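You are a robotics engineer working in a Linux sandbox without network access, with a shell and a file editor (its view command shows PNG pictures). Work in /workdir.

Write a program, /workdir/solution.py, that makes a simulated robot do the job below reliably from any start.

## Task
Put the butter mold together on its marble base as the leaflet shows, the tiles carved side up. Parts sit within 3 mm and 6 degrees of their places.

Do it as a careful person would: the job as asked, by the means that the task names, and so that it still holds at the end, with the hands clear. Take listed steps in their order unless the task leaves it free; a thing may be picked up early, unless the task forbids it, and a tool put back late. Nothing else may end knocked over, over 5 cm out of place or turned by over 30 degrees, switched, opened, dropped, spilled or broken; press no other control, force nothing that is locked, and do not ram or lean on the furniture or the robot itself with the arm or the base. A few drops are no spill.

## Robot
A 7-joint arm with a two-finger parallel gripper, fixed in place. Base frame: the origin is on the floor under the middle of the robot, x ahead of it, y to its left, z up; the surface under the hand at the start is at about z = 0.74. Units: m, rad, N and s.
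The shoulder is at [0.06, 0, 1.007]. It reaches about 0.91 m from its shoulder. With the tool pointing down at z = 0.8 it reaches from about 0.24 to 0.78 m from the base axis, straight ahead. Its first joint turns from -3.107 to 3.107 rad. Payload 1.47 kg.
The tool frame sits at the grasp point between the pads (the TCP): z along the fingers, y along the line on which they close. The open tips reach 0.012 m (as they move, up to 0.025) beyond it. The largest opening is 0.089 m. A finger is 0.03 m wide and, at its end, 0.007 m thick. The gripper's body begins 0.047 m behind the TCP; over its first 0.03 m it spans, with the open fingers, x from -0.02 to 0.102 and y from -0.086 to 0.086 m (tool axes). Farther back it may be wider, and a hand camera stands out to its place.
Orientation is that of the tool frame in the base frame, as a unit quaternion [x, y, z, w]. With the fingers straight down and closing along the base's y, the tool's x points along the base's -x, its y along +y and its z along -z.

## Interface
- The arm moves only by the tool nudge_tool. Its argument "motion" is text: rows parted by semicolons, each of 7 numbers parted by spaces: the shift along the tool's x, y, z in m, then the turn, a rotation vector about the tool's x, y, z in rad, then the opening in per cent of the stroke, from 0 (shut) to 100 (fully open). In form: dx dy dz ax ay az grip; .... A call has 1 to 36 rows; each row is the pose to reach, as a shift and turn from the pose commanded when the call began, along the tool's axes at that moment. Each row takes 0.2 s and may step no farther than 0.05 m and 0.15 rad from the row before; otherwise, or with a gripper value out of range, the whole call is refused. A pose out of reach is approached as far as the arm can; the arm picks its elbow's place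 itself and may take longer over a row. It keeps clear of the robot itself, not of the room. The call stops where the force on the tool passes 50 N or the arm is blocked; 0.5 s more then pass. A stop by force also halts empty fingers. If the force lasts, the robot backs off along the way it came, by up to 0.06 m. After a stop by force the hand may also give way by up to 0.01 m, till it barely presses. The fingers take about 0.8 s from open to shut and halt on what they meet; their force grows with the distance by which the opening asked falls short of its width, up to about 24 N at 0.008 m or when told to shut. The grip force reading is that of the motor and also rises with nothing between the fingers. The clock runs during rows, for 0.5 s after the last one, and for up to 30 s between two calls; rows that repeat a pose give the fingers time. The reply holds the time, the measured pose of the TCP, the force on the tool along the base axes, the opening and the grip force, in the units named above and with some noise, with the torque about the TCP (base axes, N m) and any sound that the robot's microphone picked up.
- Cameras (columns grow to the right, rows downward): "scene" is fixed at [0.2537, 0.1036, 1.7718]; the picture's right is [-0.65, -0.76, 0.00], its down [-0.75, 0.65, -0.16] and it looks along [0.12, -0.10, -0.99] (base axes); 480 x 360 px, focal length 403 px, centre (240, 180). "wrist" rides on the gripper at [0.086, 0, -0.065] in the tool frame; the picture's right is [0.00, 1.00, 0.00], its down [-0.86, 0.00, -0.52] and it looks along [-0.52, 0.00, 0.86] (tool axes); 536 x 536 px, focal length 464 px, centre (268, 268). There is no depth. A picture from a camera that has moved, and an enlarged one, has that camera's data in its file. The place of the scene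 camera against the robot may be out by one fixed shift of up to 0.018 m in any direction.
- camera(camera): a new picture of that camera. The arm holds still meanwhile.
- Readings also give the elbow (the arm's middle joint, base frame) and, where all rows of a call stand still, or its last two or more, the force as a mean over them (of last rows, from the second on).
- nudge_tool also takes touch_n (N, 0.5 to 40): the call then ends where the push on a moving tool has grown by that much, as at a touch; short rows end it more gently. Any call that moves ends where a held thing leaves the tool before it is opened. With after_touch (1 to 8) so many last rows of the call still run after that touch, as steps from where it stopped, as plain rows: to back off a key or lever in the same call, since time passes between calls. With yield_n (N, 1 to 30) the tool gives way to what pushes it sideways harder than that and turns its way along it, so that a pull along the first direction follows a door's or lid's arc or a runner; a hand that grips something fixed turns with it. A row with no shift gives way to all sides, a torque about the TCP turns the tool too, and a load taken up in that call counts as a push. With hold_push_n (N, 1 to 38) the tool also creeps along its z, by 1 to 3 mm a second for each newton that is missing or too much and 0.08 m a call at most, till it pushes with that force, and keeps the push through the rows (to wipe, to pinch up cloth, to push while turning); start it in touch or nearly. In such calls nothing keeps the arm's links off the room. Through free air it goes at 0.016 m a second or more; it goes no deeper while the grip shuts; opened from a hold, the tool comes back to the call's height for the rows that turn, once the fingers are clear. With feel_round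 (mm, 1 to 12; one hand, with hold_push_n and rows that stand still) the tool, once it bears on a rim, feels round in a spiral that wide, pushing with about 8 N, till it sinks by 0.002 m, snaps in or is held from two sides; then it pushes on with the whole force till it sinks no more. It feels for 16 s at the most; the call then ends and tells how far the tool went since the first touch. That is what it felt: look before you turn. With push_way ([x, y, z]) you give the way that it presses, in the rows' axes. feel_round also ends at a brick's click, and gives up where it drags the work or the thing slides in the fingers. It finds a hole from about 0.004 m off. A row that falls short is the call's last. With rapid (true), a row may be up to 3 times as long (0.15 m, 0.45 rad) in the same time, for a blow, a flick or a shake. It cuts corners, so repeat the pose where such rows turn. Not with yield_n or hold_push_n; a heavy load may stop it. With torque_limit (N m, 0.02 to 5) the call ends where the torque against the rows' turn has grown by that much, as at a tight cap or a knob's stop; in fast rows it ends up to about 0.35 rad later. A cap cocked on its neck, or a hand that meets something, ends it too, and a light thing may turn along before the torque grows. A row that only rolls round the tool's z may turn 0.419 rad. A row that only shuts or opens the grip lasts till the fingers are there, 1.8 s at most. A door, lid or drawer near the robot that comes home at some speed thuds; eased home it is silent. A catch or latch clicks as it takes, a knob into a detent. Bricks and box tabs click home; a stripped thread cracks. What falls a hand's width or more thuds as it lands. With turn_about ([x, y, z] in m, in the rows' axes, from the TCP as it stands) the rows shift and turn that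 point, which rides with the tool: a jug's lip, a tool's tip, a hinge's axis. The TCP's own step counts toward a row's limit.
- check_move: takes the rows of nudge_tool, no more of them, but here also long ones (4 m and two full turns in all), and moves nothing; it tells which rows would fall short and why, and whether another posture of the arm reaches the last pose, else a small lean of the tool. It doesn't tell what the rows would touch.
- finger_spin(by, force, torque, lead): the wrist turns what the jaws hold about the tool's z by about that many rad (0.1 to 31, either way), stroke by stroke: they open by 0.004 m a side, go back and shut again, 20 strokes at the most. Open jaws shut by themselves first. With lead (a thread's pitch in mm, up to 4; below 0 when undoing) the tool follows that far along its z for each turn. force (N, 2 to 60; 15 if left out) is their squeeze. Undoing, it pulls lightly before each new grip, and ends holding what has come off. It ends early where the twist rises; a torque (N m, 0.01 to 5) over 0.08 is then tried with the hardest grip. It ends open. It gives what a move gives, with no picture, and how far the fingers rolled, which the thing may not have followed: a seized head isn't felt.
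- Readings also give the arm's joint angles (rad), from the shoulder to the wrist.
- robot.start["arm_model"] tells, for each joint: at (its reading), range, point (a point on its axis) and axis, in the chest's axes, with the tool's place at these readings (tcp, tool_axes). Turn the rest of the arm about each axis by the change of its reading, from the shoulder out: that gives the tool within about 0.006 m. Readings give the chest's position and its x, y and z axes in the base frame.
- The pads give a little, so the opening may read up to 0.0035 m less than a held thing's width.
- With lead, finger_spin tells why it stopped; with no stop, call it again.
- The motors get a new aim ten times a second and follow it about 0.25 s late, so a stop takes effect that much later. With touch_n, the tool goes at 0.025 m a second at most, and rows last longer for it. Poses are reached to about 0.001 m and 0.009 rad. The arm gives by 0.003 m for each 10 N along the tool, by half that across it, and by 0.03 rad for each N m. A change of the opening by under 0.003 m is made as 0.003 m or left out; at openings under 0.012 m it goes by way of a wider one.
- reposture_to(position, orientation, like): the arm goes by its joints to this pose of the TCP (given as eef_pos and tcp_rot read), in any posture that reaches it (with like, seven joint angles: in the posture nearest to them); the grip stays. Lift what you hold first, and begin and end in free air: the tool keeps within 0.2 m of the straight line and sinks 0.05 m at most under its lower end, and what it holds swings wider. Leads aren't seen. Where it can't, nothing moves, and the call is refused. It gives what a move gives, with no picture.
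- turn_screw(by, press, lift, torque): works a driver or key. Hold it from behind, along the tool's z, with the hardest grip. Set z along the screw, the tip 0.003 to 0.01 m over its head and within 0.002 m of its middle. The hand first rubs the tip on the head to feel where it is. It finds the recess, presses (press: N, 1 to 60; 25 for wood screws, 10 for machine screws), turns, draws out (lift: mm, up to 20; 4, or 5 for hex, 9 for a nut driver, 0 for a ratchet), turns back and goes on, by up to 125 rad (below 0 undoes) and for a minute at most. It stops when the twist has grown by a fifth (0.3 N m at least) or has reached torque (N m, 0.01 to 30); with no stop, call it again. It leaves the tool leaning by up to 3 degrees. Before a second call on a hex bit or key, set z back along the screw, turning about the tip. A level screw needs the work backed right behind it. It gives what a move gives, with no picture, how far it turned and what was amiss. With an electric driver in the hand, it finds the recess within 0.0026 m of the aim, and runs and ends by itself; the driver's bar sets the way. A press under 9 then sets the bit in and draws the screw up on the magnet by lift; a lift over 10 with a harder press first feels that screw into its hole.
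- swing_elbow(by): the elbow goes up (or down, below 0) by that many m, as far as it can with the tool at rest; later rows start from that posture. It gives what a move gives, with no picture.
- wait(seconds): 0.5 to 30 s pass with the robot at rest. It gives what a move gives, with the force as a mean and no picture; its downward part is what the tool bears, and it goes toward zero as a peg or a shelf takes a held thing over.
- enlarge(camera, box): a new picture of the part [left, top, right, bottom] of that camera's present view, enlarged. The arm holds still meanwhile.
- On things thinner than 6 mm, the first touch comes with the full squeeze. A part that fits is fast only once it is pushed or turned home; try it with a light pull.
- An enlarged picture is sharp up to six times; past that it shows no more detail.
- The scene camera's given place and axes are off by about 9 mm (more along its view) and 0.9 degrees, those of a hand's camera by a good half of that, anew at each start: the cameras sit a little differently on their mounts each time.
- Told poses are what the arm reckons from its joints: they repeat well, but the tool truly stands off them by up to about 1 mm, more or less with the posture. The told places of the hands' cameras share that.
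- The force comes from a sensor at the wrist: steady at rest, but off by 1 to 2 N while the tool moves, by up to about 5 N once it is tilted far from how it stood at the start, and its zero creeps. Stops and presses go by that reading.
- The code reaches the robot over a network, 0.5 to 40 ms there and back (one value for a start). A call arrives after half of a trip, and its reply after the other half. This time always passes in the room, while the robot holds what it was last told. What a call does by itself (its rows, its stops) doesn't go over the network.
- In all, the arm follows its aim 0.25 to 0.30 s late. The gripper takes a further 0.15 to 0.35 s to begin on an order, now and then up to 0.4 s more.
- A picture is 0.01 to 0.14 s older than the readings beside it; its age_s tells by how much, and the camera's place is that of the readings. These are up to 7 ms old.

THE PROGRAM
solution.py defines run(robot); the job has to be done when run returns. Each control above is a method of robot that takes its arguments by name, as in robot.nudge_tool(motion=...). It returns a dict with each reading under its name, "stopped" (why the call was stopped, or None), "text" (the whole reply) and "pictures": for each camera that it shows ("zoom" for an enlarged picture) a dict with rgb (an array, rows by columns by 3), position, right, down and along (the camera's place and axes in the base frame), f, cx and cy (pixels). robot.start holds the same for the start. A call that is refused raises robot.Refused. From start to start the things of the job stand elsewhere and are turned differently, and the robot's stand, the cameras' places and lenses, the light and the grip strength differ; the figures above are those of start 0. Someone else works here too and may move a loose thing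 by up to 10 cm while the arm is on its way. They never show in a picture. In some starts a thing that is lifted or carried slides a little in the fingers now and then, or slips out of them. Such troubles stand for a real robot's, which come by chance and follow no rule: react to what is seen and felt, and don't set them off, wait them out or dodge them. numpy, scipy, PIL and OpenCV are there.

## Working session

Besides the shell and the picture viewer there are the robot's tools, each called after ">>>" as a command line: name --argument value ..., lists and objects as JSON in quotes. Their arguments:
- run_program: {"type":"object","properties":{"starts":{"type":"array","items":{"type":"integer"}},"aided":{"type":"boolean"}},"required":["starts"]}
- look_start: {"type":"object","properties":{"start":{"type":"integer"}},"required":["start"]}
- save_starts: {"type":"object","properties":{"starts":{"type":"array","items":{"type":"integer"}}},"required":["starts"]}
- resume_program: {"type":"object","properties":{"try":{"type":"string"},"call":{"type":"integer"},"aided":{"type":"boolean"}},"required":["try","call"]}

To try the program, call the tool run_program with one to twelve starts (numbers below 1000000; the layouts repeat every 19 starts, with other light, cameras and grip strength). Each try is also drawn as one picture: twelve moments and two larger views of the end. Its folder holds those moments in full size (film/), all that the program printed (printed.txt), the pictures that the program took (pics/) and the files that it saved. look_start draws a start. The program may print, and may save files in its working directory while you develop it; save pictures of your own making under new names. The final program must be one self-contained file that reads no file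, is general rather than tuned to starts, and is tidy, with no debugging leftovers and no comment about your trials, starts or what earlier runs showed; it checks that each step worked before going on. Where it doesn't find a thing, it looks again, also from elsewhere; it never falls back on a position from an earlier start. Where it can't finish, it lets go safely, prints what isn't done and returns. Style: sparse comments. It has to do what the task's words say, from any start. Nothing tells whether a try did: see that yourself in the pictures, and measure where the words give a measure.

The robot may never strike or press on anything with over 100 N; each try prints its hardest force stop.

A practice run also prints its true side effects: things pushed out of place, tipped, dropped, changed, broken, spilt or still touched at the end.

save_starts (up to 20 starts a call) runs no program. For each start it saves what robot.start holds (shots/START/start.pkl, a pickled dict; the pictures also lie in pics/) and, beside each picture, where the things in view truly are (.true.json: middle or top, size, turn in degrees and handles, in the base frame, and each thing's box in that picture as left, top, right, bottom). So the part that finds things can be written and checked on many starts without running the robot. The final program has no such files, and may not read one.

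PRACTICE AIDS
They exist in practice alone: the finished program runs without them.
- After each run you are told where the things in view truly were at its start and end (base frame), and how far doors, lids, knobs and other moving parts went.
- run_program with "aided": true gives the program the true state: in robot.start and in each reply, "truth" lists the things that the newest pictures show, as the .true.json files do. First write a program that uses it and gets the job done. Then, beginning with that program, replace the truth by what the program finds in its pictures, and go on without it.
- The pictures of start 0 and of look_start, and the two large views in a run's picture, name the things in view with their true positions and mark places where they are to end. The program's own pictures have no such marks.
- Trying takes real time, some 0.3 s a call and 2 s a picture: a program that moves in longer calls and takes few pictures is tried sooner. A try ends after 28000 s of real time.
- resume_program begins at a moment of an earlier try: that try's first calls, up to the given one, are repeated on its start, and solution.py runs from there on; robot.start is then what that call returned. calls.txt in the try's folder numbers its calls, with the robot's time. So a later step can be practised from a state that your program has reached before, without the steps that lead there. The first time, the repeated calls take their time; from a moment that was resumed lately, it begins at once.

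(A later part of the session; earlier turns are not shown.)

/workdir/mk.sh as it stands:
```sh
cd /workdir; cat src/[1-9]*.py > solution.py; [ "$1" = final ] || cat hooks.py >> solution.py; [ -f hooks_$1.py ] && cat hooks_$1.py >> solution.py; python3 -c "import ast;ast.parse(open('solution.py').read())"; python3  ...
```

```bash
cd /workdir && cat src/60_job.py; cat hooks.py hooks_drop.py hooks_base.py; cat dev.py sm.py; cat /tmp/a7.py
```

```text
# ---------------------------------------------------------------- the job

HOVER = 0.004
TAKES_PER_PART = 7


class Job(Bench):
    # ---- picking

    def choose(self, kind):
        """The part to move next, the seat that it is meant for, and how to move it."""
        parts, seats = [p for p in self.parts if p.kind == kind and p.seat is None], self.open_seats(kind)
        picks = {p: self.planner.picks(kind, p.T, self.bodies(p)) for p in parts}
        plans = {(p, s): self.planner.carry(kind, p.T, picks[p], self.seat_pose(kind, s), self.bodies(p), True) for p in parts for s in seats}

        def effort(pair):
            return min(plans[pair].cost, 20) + 0.3 * np.linalg.norm(pair[0].centre - self.seat_pose(kind, pair[1])[:3, 3])

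        pairs = min((list(zip(parts, order)) for order in permutations(seats)), key=lambda pairs: sum(map(effort, pairs)))
        for part, seat in sorted(pairs, key=effort):
            plan = plans[part, seat]
            if plan.cost > FAIR:
                plan = self.planner.way(kind, part.T, self.seat_pose(kind, seat), self.bodies(part), 4)
            if np.isfinite(plan.cost):
                return part, seat, plan
        raise Stuck("a %s %s" % (NAMES[kind], "cannot be grasped where it lies" if parts else "was not found"))

    def confirm(self, part, view):
        """Fits a loose part to a close picture; True if it lies as the plan assumed."""
        others = self.bodies(part)
        seen, quality = settle(part, [view], others, 0.007)
        if quality < 0.7:
            tilted = settle(part, [view], others, 0.007, loose=True)
            seen, quality = tilted if tilted[1] > quality + 0.15 else (seen, quality)
        if quality > 0.45 and part.kind == "tile":
            seen.T = carved_side_out(seen, [view], others)
        change = untwist(inv(part.T) @ seen.T)
        note("  seen", change * 1000, round(quality, 2))
        if quality <= 0.45:
            self.lose(part)
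            return False
        part.T = seen.T
        return np.linalg.norm(change[:3]) < 0.005 and np.linalg.norm(change[3:]) < 0.15

    def take(self, part, plan):
        """Looks at the part again and picks it up; False if that has to be planned anew."""
        arm, grasp = self.arm, part.T @ plan.grip
        arm.opening = plan.width + plan.spare
        back = 0.15 * max(np.sin(hand_lean(grasp)), 0) * rot(Z * hand_yaw(grasp))[:, 0]
        stands = [self.off_walls(shifted(grasp, 0.09 * Z - share * back), 0.012) for share in (1, 0.7, 0.4, 0)]
        if self.travel(next(filter(self.can_stand, stands), stands[-1])):
            self.planner.failed.append(grasp)
            return False
        view = self.look()
        if not self.confirm(part, view):
            return False
        grasp = part.T @ plan.grip
        target = arm.aim_for(grasp, view.tool)
        above = self.lifted(target)
        path = arm.between(arm.aim, above, 0.005) + arm.between(above, target, 0.005)
        stop = self.move(path, touch_n=5)
        arrived = np.linalg.norm((arm.measured() - grasp)[:3, 3]) < 0.0025
        note("  approach stopped", (stop or "")[:60], arm.force, (arm.measured() - grasp)[:3, 3] * 1000) if stop or not arrived else None
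        if arrived and np.ptp(part.corners[..., 2]) < 0.007:
            self.touch_down(plan)
        if arrived and self.pinch(part, plan):
            return True
        self.planner.failed.append(grasp)
        arm.grip(max(plan.width + plan.spare, arm.width))
        self.move(self.rise(0.05))
        return False

    def touch_down(self, plan):
        """Sets the fingertips so that, as they shut, they sweep the surface on which a thin part lies."""
        arm, free = self.arm, self.arm.force[2]
        stop = self.line(shifted(arm.aim, -0.007 * Z), MM, touch_n=3)
        note("  touch down", bool(stop), arm.force, arm.measured()[2, 3] * 1000)
        arm.unload(free)
        self.move([shifted(arm.aim, Z * MM * np.round((tip_reach(plan.width) - tip_reach(arm.width)) / MM - 0.3))] * 2)

    def pinch(self, part, plan):
        """Shuts the fingers and checks, by their opening and by sight, that they have the part."""
        self.arm.grip(0)
        if not -0.004 < self.arm.width - plan.width < 0.002:
            note("  wrong width", self.arm.width * 1000)
            return False
        view, others = self.look(), self.bodies(part)
        off = untwist(inv(part.T @ plan.grip) @ view.tool)
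        body = Body(part.kind, view.tool @ twist([-off[0], 0, -off[2], 0, -off[4], 0]) @ inv(plan.grip) @ plan.turn)
        merit, hold, fit = max((self.fit_between_pads(body, view, [0], [x, 0.0004, 0.0006, 0.004, 0.006, 0.005], [2 * x, y, 0, 0, 0, 0], others)
                                for x, y in ((0.0007, 0), (0.002, 0.001), (0.01, 0.001))), key=lambda o: o[0])
        note("  pinch", round(self.arm.width * 1000, 1), fit.twist * 1000, round(merit, 2), fit.count)
        if merit < 0.05 and fit.count > 20:
            return False
        self.grasp = self.hold = hold
        self.held, self.held_width = part, self.arm.width
        return True

    # ---- placing

    def release(self):
        self.held.T, self.held = self.arm.measured() @ self.hold, None
        self.arm.grip(self.held_width + RELEASE_SPARE)
        self.move(self.rise(0.08))
        self.arm.resume()

    def align(self, kind, seat):
        """Brings the held part just over its seat, by sight."""
        arm, entry = self.arm, STEPS[kind][1] * MM
        for _ in range(3):
            self.travel(shifted(self.seat_pose(kind, seat), Z * (entry + 0.04)) @ inv(self.hold))
            view = self.look()
            self.fit_hold(view)
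            if self.fit_mold(view):
                break
            self.find_mold()
        for step in range(4):
            want = shifted(self.seat_pose(kind, seat), Z * (entry + HOVER)) @ inv(self.hold)
            target = arm.aim_for(want, view.tool, self.hold[:3, 3])
            error = untwist(inv(arm.aim) @ target)
            note("  steer", (apply(want, self.hold[:3, 3]) - apply(view.tool, self.hold[:3, 3])) * 1000, np.degrees(rotvec(want[:3, :3] @ view.tool[:3, :3].T)))
            if step and np.abs(target - arm.aim)[:2, 3].max() < MM / 2 and not np.any(np.abs(error[3:]) > 1e-4):
                break
            self.move(arm.between(arm.aim, target, 0.01) + [target], touch_n=5)
            if step < 2 or np.linalg.norm(error[:3]) > 0.002:
                view = self.look()
                self.fit_hold(view)
                self.fit_mold(view)
            else:
                break

    def lower(self, kind, seat):
        """Lets the held part down into its seat, feeling round where it catches; True once it is down."""
        arm, free = self.arm, self.arm.force[2]
        depth = (self.seat_pose(kind, seat) @ inv(self.hold))[2, 3]

        def descend(force):
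            left = arm.measured()[2, 3] - depth
            self.line(shifted(arm.aim, -Z * max(left + 0.003, MM)), 0.002 if left < 0.025 else 0.003, touch_n=force)
            note("  down", round((arm.measured()[2, 3] - depth) * 1000, 1), arm.force)
            return arm.measured()[2, 3] - depth

        left = descend(4)
        for _ in range(2 if kind != "tile" else 1):
            if left > min(0.45 * STEPS[kind][1], 4) * MM:
                before = arm.measured()
                self.move([arm.aim] * 3, hold_push_n=8, feel_round=3, push_way=[float(v) for v in -arm.aim[2, :3]])
                note("  felt", (arm.measured() - before)[:3, 3] * 1000, arm.force, (arm.reading["stopped"] or "")[18:70])
                arm.unload(free)
                left = descend(6)
        return left < 0.006

    def insert(self, part, seat):
        for _ in range(3):
            self.align(part.kind, seat)
            if self.lower(part.kind, seat):
                self.release()
                return self.check_seat(part, seat)
        self.put_aside()

    def check_seat(self, part, seat):
        """Counts the part as seated if a picture shows it there."""
        view = self.look()
        if not self.fit_mold(view):
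            self.find_mold()
            view = self.around(part.centre, 0.22, 1)[0]
        T = self.seen_at_seat(part, seat, view)
        if T is None:
            self.lose(part)
        else:
            part.T, part.seat = T, seat if np.allclose(T, self.seat_pose(part.kind, seat)) else None

    def seen_at_seat(self, part, seat, view):
        """The seat's pose if the part is in it, the part's pose if it stands proud, None if it is not there."""
        ideal, others = Body(part.kind, self.seat_pose(part.kind, seat)), self.bodies(part)
        frame = upright(*ideal.centre, heading(ideal.T))
        there = Fit([ideal], [view], frame, [0.0005, 0.0005, 0.0004, 0.004, 0.004, 0.01], others, [0.0007, 0.0007, 0, 0, 0, 0])
        free = Fit([ideal], [view], frame, [0.002, 0.002, 0.006, 0.08, 0.08, 0.05], others, [0.001, 0.001, 0.007, 0, 0, 0])
        note("  seated", round(there.support, 2), there.count, "free", free.twist * 1000, round(free.support, 2))
        proud = free.twist[2] > 2 * MM or free.twist[2] > 0.6 * MM and np.linalg.norm(free.twist[3:5]) > 0.045
        if proud and free.support > max(there.support + 0.15, 0.6):
            return free.D @ ideal.T
        return ideal.T if there.support > 0.4 or there.count < 30 else None

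    def set_down(self, goal):
        part = self.held
        self.travel(goal @ inv(self.hold))
        view = self.look()
        self.fit_hold(view)
        target = self.arm.aim_for(goal @ inv(self.hold), view.tool, self.hold[:3, 3])
        above = shifted(target, Z * (self.arm.aim[2, 3] - target[2, 3]))
        self.line(above, 0.01)
        stop = self.line(shifted(target, 0.01 * Z), 0.005, touch_n=4) or self.line(shifted(target, -0.015 * Z), 0.002, touch_n=3)
        note("  set down", bool(stop), (self.arm.measured() - target)[:3, 3] * 1000, self.arm.force)
        self.release()
        part.T = at_rest(part, self.table)

    def put_aside(self):
        """Stands the held part on the table, as it hangs in the hand."""
        part, T = self.held, self.arm.measured() @ self.hold
        spots = list(self.planner.spots(part.kind, up_side(T), T[:3, 3], self.bodies())) or [part.T]
        self.set_down(min(spots, key=lambda S: min(self.planner.posture(S @ inv(self.hold)), 50) + np.linalg.norm(untwist(inv(T) @ S))
                          + self.planner.overhang(self.envelope(S @ inv(self.hold))) / 0.003))

    def step(self, kind):
        part, seat, plan = self.choose(kind)
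        note(kind, part.centre * 1000, "seat", seat if plan.seating else None, "cost %.1f" % plan.cost, "lean %.0f > %.0f" % tuple(np.degrees([hand_lean(part.T @ plan.grip), hand_lean(plan.goal @ inv(plan.turn) @ plan.grip)])), up_side(part.T), up_side(plan.goal), "w%.0f" % (plan.width * 1000),
             "t", self.arm.reading["time"])
        try:
            if self.take(part, plan):
                self.insert(part, seat) if plan.seating else self.set_down(plan.goal)
        except Slipped:
            part.T, self.held = self.arm.measured() @ self.hold, None
            note("  SLIPPED", part.centre * 1000)
            self.lose(part)

    def work(self):
        self.survey()
        for kind in STEPS:
            self.hunt(kind)
        for kind in STEPS:
            for _ in range(TAKES_PER_PART * len(STEPS[kind][0])):
                if self.open_seats(kind):
                    self.step(kind)
            if self.open_seats(kind):
                raise Stuck("a %s would not go in" % NAMES[kind])
        self.inspect()

    def inspect(self):
        """A last look at the whole mold."""
        for view in self.around(self.base.centre + 0.04 * Z, 0.3, 1):
            if not self.fit_mold(view):
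                print("The finished mold does not look as it should.")

    def withdraw(self):
        """Lets go of whatever is held and takes the hand away."""
        try:
            if self.held:
                self.put_aside()
        except Slipped:
            self.held = None
        self.move(self.rise(0.05) or [self.arm.aim])


def run(robot):
    job = Job(robot)
    try:
        job.work()
    except (Stuck, robot.Refused) as trouble:
        left = ["%d x %s" % (len(job.open_seats(kind)), NAMES[kind]) for kind in STEPS if job.open_seats(kind)]
        print("Not finished, because %s. Still to be placed: %s." % (trouble, ", ".join(left)))
    job.withdraw()


import pickle as _pk, time as _time
np.set_printoptions(precision=1, suppress=True, linewidth=200)
_LOG = []
_T = {"cam": 0.0, "move": 0.0, "n": 0}
_NOTES = open("notes.txt", "w")
def note(*words):
    print("[%d]" % (len(_LOG) - 1), *words, file=_NOTES, flush=True)
def _look(self):
    t0 = _time.time()
    p = self.robot.camera(camera="wrist")["pictures"]["wrist"]
    _T["cam"] += _time.time() - t0
    view = View(p, self.lens, self.arm.width)
    self.lens.note(inv(self.arm.measured()) @ view.told)
    _LOG.append((dict(err=self.lens.error, mount=self.lens.mount, bodies=[(b.kind, b.T.copy(), b.seat) for b in self.bodies()], held=self.held and (self.held.kind, self.hold.copy())), p, {k: v for k, v in self.arm.reading.items() if k not in ("pictures", "text")}))
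    view.n = len(_LOG) - 1
    return view
Bench.look = _look
_send = Arm.send
def _timed(self, *a, **k):
    t0 = _time.time()
    r = _send(self, *a, **k)
    _T["move"] += _time.time() - t0
    _T["n"] += 1
    _T["sim"] = self.reading["time"]
    return r
Arm.send = _timed
_run = run
def run(robot):
    t0 = _time.time()
    try:
        _run(robot)
    finally:
        note("wall", round(_time.time() - t0), {k: round(v) for k, v in _T.items()})
        _pk.dump(_LOG, open("log.pkl", "wb"))
        _pk.dump(dict(robot.start), open("start.pkl", "wb"))


_move = Bench.move
_D = {"rng": None, "n": {}, "last": None}
def _dropping(self, path, **options):
    if _D["rng"] is None:
        _D["rng"] = np.random.default_rng(int(abs(self.base.T[0, 3] if self.base else 0) * 1e7) + int(abs(self.robot.start["eef_pos"][0]) * 1e5) + int(np.asarray(self.robot.start["pictures"]["wrist"]["rgb"]).sum()))
    rng = _D["rng"]
    if self.held and not options and len(path) > 8 and _D["last"] is not self.grasp:
        _D["last"] = self.grasp
        kind = self.held.kind
        if sum(_D["n"].values()) < DROPS and not _D["n"].get(kind) and rng.random() < ODDS[kind]:
            _D["n"][kind] = 1
            k = int(rng.integers(2, 9) if rng.random() < 0.7 else rng.integers(4, len(path)))
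            self.arm.send(path[:k])
            self.arm.opening = self.held_width + 0.012
            self.arm.send((path[k:] + path[-1:] * 3)[:3])
            self.arm.grip(0)
            note("  DROPPED", k, len(path))
            raise Slipped
    return _move(self, path, **options)
Bench.move = _dropping
DROPS, ODDS = 4, {"tile": 0.2, "side": 0.25, "end": 0.5, "divider": 0.6, "clamp": 0.5, "presser": 0.6}


_align = Job.align
_B = {"n": 0, "rng": np.random.default_rng()}
def _shaken(self, kind, seat):
    _B["n"] += 1
    if _B["rng"].random() < 0.3 or _B["n"] == 1:
        a, r = _B["rng"].uniform(0, 6.28), _B["rng"].uniform(0.02, 0.1)
        true = self.base.T.copy()
        self.place_mold(upright(*true[:3, 3] + r * np.array([np.cos(a), np.sin(a), 0]), heading(true) + _B["rng"].normal() * 0.15))
        note("  SHAKEN", untwist(inv(true) @ self.base.T) * 1000)
        _align(self, kind, seat)
        note("  AFTER", untwist(inv(true) @ self.base.T) * 1000)
    else:
        _align(self, kind, seat)
Job.align = _shaken
import sys,pickle,json,time,glob
for f in sorted(glob.glob('/workdir/src/[1-9]*.py')): exec(compile(open(f).read(),f,'exec'))
from PIL import Image
np.set_printoptions(precision=2,suppress=True,linewidth=200)
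KINDS={'marble mold base':'base','carved tile':'tile','grooved side':'side','end board':'end','thin divider':'divider','pinned clamp':'clamp','triple presser':'presser','slotted holder':'holder'}
def truth_bodies(things):
    out=[]
    for t in things:
        k=KINDS.get(t['name'])
        if k: out.append(Body(k,upright(*t['centre'][:2],t['foot_top_z'][0],np.radians(t['yaw']+(90 if k in('end','divider','clamp') else 0)))))
    return out
def truth(s): return truth_bodies(json.load(open(f'/workdir/shots/{s%19}/pics/000_scene.true.json'))['things'])
def load(path,lens=None):
    lens=lens or Lens(); vs=[]
    for t,p,r in pickle.load(open(path,'rb')):
        v=View(p,lens,r['grip_width']); v.rgb=p['rgb']; v.tag=t
        lens.note(inv(pose(r['eef_pos'],Rotation.from_quat(r['tcp_rot']).as_matrix()))@v.told); vs.append(v)
    lens.balance(vs)
    return lens,vs
def draw(v,groups,blockers=(),s=1,hand=False,gain=1.2):
    im=cv2.resize(np.clip(getattr(v,"rgb",v.image)*float(gain),0,255).astype(np.uint8),None,fx=s,fy=s,interpolation=cv2.INTER_CUBIC)
    for g in groups:
        g=g if isinstance(g,list) else [g]
        P,uv,n=v.outline(g,[b for b in blockers if b not in g])
        if len(P)==0: continue
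        off,ok=v.match(uv,n,1.0); ok&=abs(off)<.9
        for p,o in zip(uv,ok): cv2.circle(im,tuple(int(x) for x in (((p+.5)*s-.5)*16).round()),10 if s<2 else 14,(0,255,255) if o else (255,0,255),-1,cv2.LINE_AA,4)
    if hand:
        cs,_=cv2.findContours(cv2.resize(1-v.mask([]),None,fx=s,fy=s),cv2.RETR_LIST,cv2.CHAIN_APPROX_NONE); cv2.drawContours(im,cs,-1,(0,255,0))
    return im
def sheet(ims,cols,out):
    H=max(i.shape[0] for i in ims);W=max(i.shape[1] for i in ims)
    ims=[np.pad(i,((0,H-i.shape[0]),(0,W-i.shape[1]),(0,0))) for i in ims]
    while len(ims)%cols: ims.append(np.zeros_like(ims[0]))
    Image.fromarray(np.vstack([np.hstack(ims[i:i+cols]) for i in range(0,len(ims),cols)])).save('/workdir/v/'+out)
def replay(path):
    L=pickle.load(open(path,'rb')); lens,vs=load(path); lens.balance(vs[:5])
    lens.error=L[-1][0]['err']
    for v,(t,p,r) in zip(vs,L): v.reading=r
    return lens,vs
def state(v,nxt=None):
    t=(nxt or v).tag; bs=[]
    for k,T,s in t['bodies']:
        b=Body(k,T); b.seat=s; bs.append(b)
    held=Body(t['held'][0],v.tool@t['held'][1]) if t['held'] else None
    return bs,held
def show(vs,idx,cols=3,out='a.png',s=1,after=False,gain=1.2,plain=False):
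    ims=[]
    for i in idx:
        v=vs[i]; bs,held=state(v,vs[i+1] if after and i+1<len(vs) and bool(vs[i+1].tag['held'])==bool(v.tag['held']) else None)
        al=bs+([held] if held else [])
        im=draw(v,[] if plain else al,al,s,gain=gain); cv2.putText(im,str(i),(5,22),0,.7,(255,255,0),2); ims.append(im)
    sheet(ims,cols,out)
class FakeRobot:
    def __init__(s,start): s.start=start
def job_at(run,i=-1,nsurvey=16):
    s=int(run.split('start')[1]); lens,vs=replay('runs/%s/log.pkl'%run)
    import os
    st=pickle.load(open('runs/%s/start.pkl'%run if os.path.exists('runs/%s/start.pkl'%run) else 'shots/%d/start.pkl'%(s%19),'rb'))
    j=Job(FakeRobot(st)); j.lens=lens
    def setb(bs):
        j.base=bs[0]; j.holder=next((b for b in bs if b.kind=='holder'),None); j.parts=[b for b in bs if b.kind not in('base','holder')]
    setb(state(vs[min(nsurvey,len(vs)-1)])[0]); j.table=j.base.T[2,3]
    j.planner=Planner(j.arm,Floor(vs[:nsurvey],j.table,j.base,j.bodies()))
    setb(state(vs[i])[0]); j.arm.reading=vs[i].reading; j.arm.aim=j.arm.measured()
    return j,vs
def floor_pic(j,extra=()):
    f=j.planner.floor; im=np.zeros(f.depth.shape+(3,),np.uint8); im[f.free]=200; im[f.depth>0]=(140,60,60)
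    for b in j.bodies()+list(extra):
        for c in b.corners: cv2.fillConvexPoly(im,cv2.convexHull(f.cells(c)),(200,120,40) if b.kind not in('base','holder') else (120,120,220))
    cv2.circle(im,tuple(int(v) for v in f.cells(np.r_[SHOULDER,0])),20,(255,255,0),1)
    return np.ascontiguousarray(im.transpose(1,0,2)[::-1,::-1])
def note(*w): print(*w)
def desc(j,part,plan):
    if not np.isfinite(plan.cost): return 'NONE'
    A=part.T@plan.grip; B=plan.goal@inv(plan.turn)@plan.grip
    return '[%.1f w%.0f/%.0f %.0f>%.0f %s]'%(plan.cost,plan.width*1000,plan.spare*1000,np.degrees(hand_lean(A)),np.degrees(hand_lean(B)),'S' if plan.seating else up_side(plan.goal))
def play(j,kind,most=5):
    out=''
    while j.open_seats(kind) and any(p.kind==kind and p.seat is None for p in j.parts) and most:
        most-=1
        try: part,seat,plan=j.choose(kind)
        except Stuck: return out+' STUCK'
        out+=desc(j,part,plan); part.T=plan.goal
        if plan.seating: part.seat=seat
    return out
import sys,re,glob,os
for d in sorted(glob.glob('runs/%s_start*'%sys.argv[1]),key=os.path.getmtime):
    if len(sys.argv)>2 and d.split('start')[1] not in sys.argv[2:]: continue
    L=open(d+'/notes.txt').read().splitlines() if os.path.exists(d+'/notes.txt') else []
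    out=[];felt=[];cur='';n=0;started=False;mins={}
    for l in L:
        t=re.sub(r'\s+',' ',l); w=t.split(' ')
        if len(w)<2: continue
        k=w[1]; num=lambda x:[float(v) for v in re.findall(r'-?\d+\.\d*|-?\d+',x)]
        if k in('tile','side','end','divider','clamp','presser'):
            cur=k;n+=1;started=True
            if 'seat None' in t or not re.search(r'lean -?[0-9] > -?[0-9] ',t): out.append(t)
        elif k=='felt': felt.append(cur[:3])
        elif k in('steer','down','lens'): pass
        elif k=='SLIPPED' or k=='hunt' and w[3]=='0' or k=='set' and w[3]=='True' and abs(num(t)[3])<2.5: pass
        elif k=='elbow': mins['elbow']=mins.get('elbow',0)+1
        elif k=='found':
            if started or float(w[-1])<0.55: out.append(t)
        elif k=='seen':
            q=float(w[-1]); mins['seen']=min(mins.get('seen',1),q)
            if q<0.55 or max(map(abs,num(t)[1:4]))>3: out.append(cur+t)
        elif k=='pinch':
            q=float(w[-2]); mins['pinch']=min(mins.get('pinch',1),q)
            if q<0.45 or abs(num(t)[2])>2: out.append(cur+t)
        elif k=='seated':
            q=float(w[2]); mins['seat']=min(mins.get('seat',1),q)
            if q<0.65 or float(w[-1])>q+0.15: out.append(cur+t)
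        elif k=='mold':
            q=float(w[-2]); mins['mold']=min(mins.get('mold',1),q)
            if q<0.5: out.append(cur+t)
        elif k=='hold':
            if float(w[-2])<0.45 or max(map(abs,num(t)[3:6]))>3 or abs(num(t)[7])>60: out.append(cur+t)
        elif k=='wall': mins['wall']=w[2]
        else: out.append(cur+t[:170])
    pr=open(d+'/printed.txt').read().strip()
    print('==',d[5:],'takes',n,'felt',','.join(felt),' '.join('%s %s'%kv for kv in mins.items()),pr[-400:])
    for o in out[:int(os.environ.get('N',14))]: print('   ',o)
exec(open('/workdir/dev.py').read())
import re
def q2(b,V,others):
    out=[]
    for T in (b.T,b.T@spun(b.kind,Y,np.pi/2)):
        c=Body(b.kind,T); level=b.corners[...,2].min()
        c.T=shifted(c.T,Z*(level-c.corners[...,2].min()))
        tilt=np.abs(b.T[2,:3]).max()<0.995
        c,q=settle(c,V,others,0.003,loose=tilt); f=Fit([c],V,pose(c.centre),[1e-5]*6,others,None,())
        r=[]
        for v in V:
            P,uv,n=v.outline([c],others); off,ok=v.match(uv,n,1.0); r.append(np.exp(-(off/0.5)**2/2)*ok)
        out+= [q,np.concatenate(r).mean()]
    return out
for d in sorted(glob.glob('runs/019_start*')+glob.glob('runs/018_start4[038]')+['runs/020_start61']):
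    L=open(d+'/notes.txt').read().splitlines(); lens,vs=replay(d+'/log.pkl'); row=[];odd=[]
    for n,l in enumerate(L):
        m=re.match(r'\[(\d+)\] (end|divider) \[.* (\S\S) \S\S w(\d+)',l)
        if not m: continue
        seen=next((x for x in L[n+1:n+5] if ' seen ' in x),None); pinch=next((x for x in L[n+1:n+7] if ' pinch ' in x),None)
        if not seen or not pinch: continue
        i=int(re.match(r'\[(\d+)',seen).group(1)); bs,_=state(vs[i+1])
        c=np.array([float(x) for x in re.findall(r'-?\d+\.\d*',l)[:3]])/1000
        b=min((b for b in bs if b.kind==m.group(2)),key=lambda b:np.linalg.norm(b.centre-c)); o=q2(b,[vs[i]],[x for x in bs if x is not b])
        if m.group(3)=='+z' and abs(c[2]-0.769)<0.002: row.append('%+.2f/%+.2f'%(o[0]-o[2],o[1]-o[3]))
        else: odd.append('      [%d] %s %s w%s pinch %s: %.2f %+.2f/%+.2f'%(i,m.group(2),m.group(3),m.group(4),pinch.split()[2],o[0],o[0]-o[2],o[1]-o[3]))
    print(d[-11:],' '.join(row)); print('\n'.join(odd)) if odd else None
```

```bash
cd /workdir && nproc && sed -i 's/loose=tilt/loose=bool(tilt)/' /tmp/a7.py && time python3 /tmp/a7.py; sh mk.sh; cp -r src src_v4
```

```text
2
018_start40 +0.12/+0.12 +0.03/+0.04 +0.10/+0.08 +0.08/+0.07
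      [82] end +x w9 pinch 9.1: 1.00 +0.00/+0.02
      [85] end +z w9 pinch 8.8: 0.99 +0.11/+0.07
      [128] divider +y w49 pinch 49.3: 0.90 +0.25/+0.14
      [139] divider +y w49 pinch 49.3: 0.99 +0.23/+0.26
      [142] divider +z w5 pinch 4.8: 0.90 +0.09/+0.06
018_start43 +0.01/+0.06 +0.03/+0.08 +0.05/+0.02 +0.02/+0.04
      [61] end +y w49 pinch 49.2: 0.90 +0.26/+0.28
      [64] end +z w9 pinch 8.7: 0.91 +0.10/+0.11
018_start48 +0.02/+0.04 +0.03/+0.05 +0.05/+0.05 +0.00/+0.05
      [66] end +y w48 pinch 48.1: 0.95 +0.47/+0.47
      [69] end +y w49 pinch 49.2: 1.00 +0.18/+0.27
      [72] end +z w9 pinch 8.7: 0.92 +0.02/+0.09
      [88] divider +y w49 pinch 49.2: 1.00 +0.33/+0.16
      [91] divider +z w5 pinch 4.7: 0.91 +0.03/+0.04
019_start39 +0.02/+0.07 +0.00/+0.06 +0.01/+0.04 +0.03/+0.05
019_start41 -0.01/+0.02 +0.05/+0.06 -0.07/-0.05 +0.01/+0.05
      [63] end +y w49 pinch 49.2: 0.96 +0.23/+0.17
      [66] end +z w9 pinch 8.7: 0.91 +0.09/+0.11
019_start45 +0.06/+0.03 +0.06/+0.03 +0.07/+0.09 +0.13/+0.08
      [54] end -x w9 pinch 9.1: 0.89 -0.01/+0.00
      [57] end +z w9 pinch 8.8: 0.92 -0.00/+0.06
      [74] divider +y w49 pinch 49.6: 0.91 +0.21/+0.27
      [77] divider +z w5 pinch 4.8: 0.88 +0.03/+0.06
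019_start46 +0.03/+0.05 -0.03/-0.04 +0.01/+0.03 +0.00/+0.03
      [73] end +z w9 pinch 9.2: 0.95 +0.02/+0.05
      [81] end +y w49 pinch 49.1: 0.96 +0.21/+0.27
      [82] end +y w49 pinch 49.1: 0.72 +0.11/+0.05
      [85] end +z w9 pinch 8.8: 0.92 +0.09/+0.07
      [102] divider +x w5 pinch 4.9: 0.92 +0.02/+0.03
      [105] divider +z w5 pinch 4.9: 0.98 -0.00/+0.02
019_start47 +0.01/+0.05 +0.09/+0.12 +0.03/+0.08 +0.03/+0.02
      [66] end +y w49 pinch 47.9: 0.95 +0.15/+0.15
      [69] end +z w9 pinch 9.1: 0.98 +0.01/-0.01
      [85] divider +y w49 pinch 49.0: 0.88 +0.05/-0.00
      [88] divider +z w5 pinch 4.9: 0.94 +0.11/+0.08
019_start49 +0.05/+0.14 +0.05/+0.03 +0.01/+0.06 +0.01/+0.04 -0.01/+0.09
      [62] end -x w48 pinch 48.0: 0.99 +0.11/+0.13
      [65] end +x w9 pinch 8.8: 0.99 -0.01/+0.02
      [68] end +z w9 pinch 8.8: 1.00 -0.00/+0.07
019_start51 +0.02/+0.04 +0.05/+0.09 -0.00/+0.02 +0.03/+0.03
      [79] divider +y w49 pinch 49.3: 0.91 +0.22/+0.21
      [82] divider +z w5 pinch 4.8: 0.84 +0.07/+0.06
019_start53 -0.02/+0.04 +0.02/+0.06 +0.00/+0.03 -0.02/+0.05
      [77] end +z w9 pinch 8.7: 0.95 +0.08/+0.07
      [107] divider +y w48 pinch 48.0: 0.88 -0.02/-0.03
      [108] divider +y w48 pinch 48.0: 0.88 -0.03/-0.03
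      [115] divider +y w49 pinch 49.2: 1.00 +0.24/+0.25
      [118] divider +z w5 pinch 4.8: 0.91 -0.00/+0.04
019_start54 +0.03/+0.03 +0.01/+0.02 +0.04/+0.02 +0.00/+0.03
      [54] end +z w9 pinch 9.2: 0.99 +0.00/+0.01
      [72] divider -x w5 pinch 4.8: 0.91 +0.01/+0.00
      [75] divider +z w5 pinch 4.8: 1.00 +0.00/+0.00
019_start55 +0.08/+0.08 +0.07/+0.09 +0.01/+0.04 +0.03/-0.01
      [80] end +z w9 pinch 8.7: 0.90 +0.03/+0.04
020_start61 +0.01/+0.08 +0.14/+0.13 -0.02/+0.07 +0.00/+0.05 +0.10/+0.12
      [68] end +z w9 pinch 8.8: 0.87 +0.04/+0.07
      [115] divider +x w5 pinch 5.3: 0.68 +0.01/+0.03
      [118] divider +z w5 pinch 4.9: 0.94 +0.01/-0.01
real	0m27.432s
user	0m23.363s
sys	0m3.579s
```

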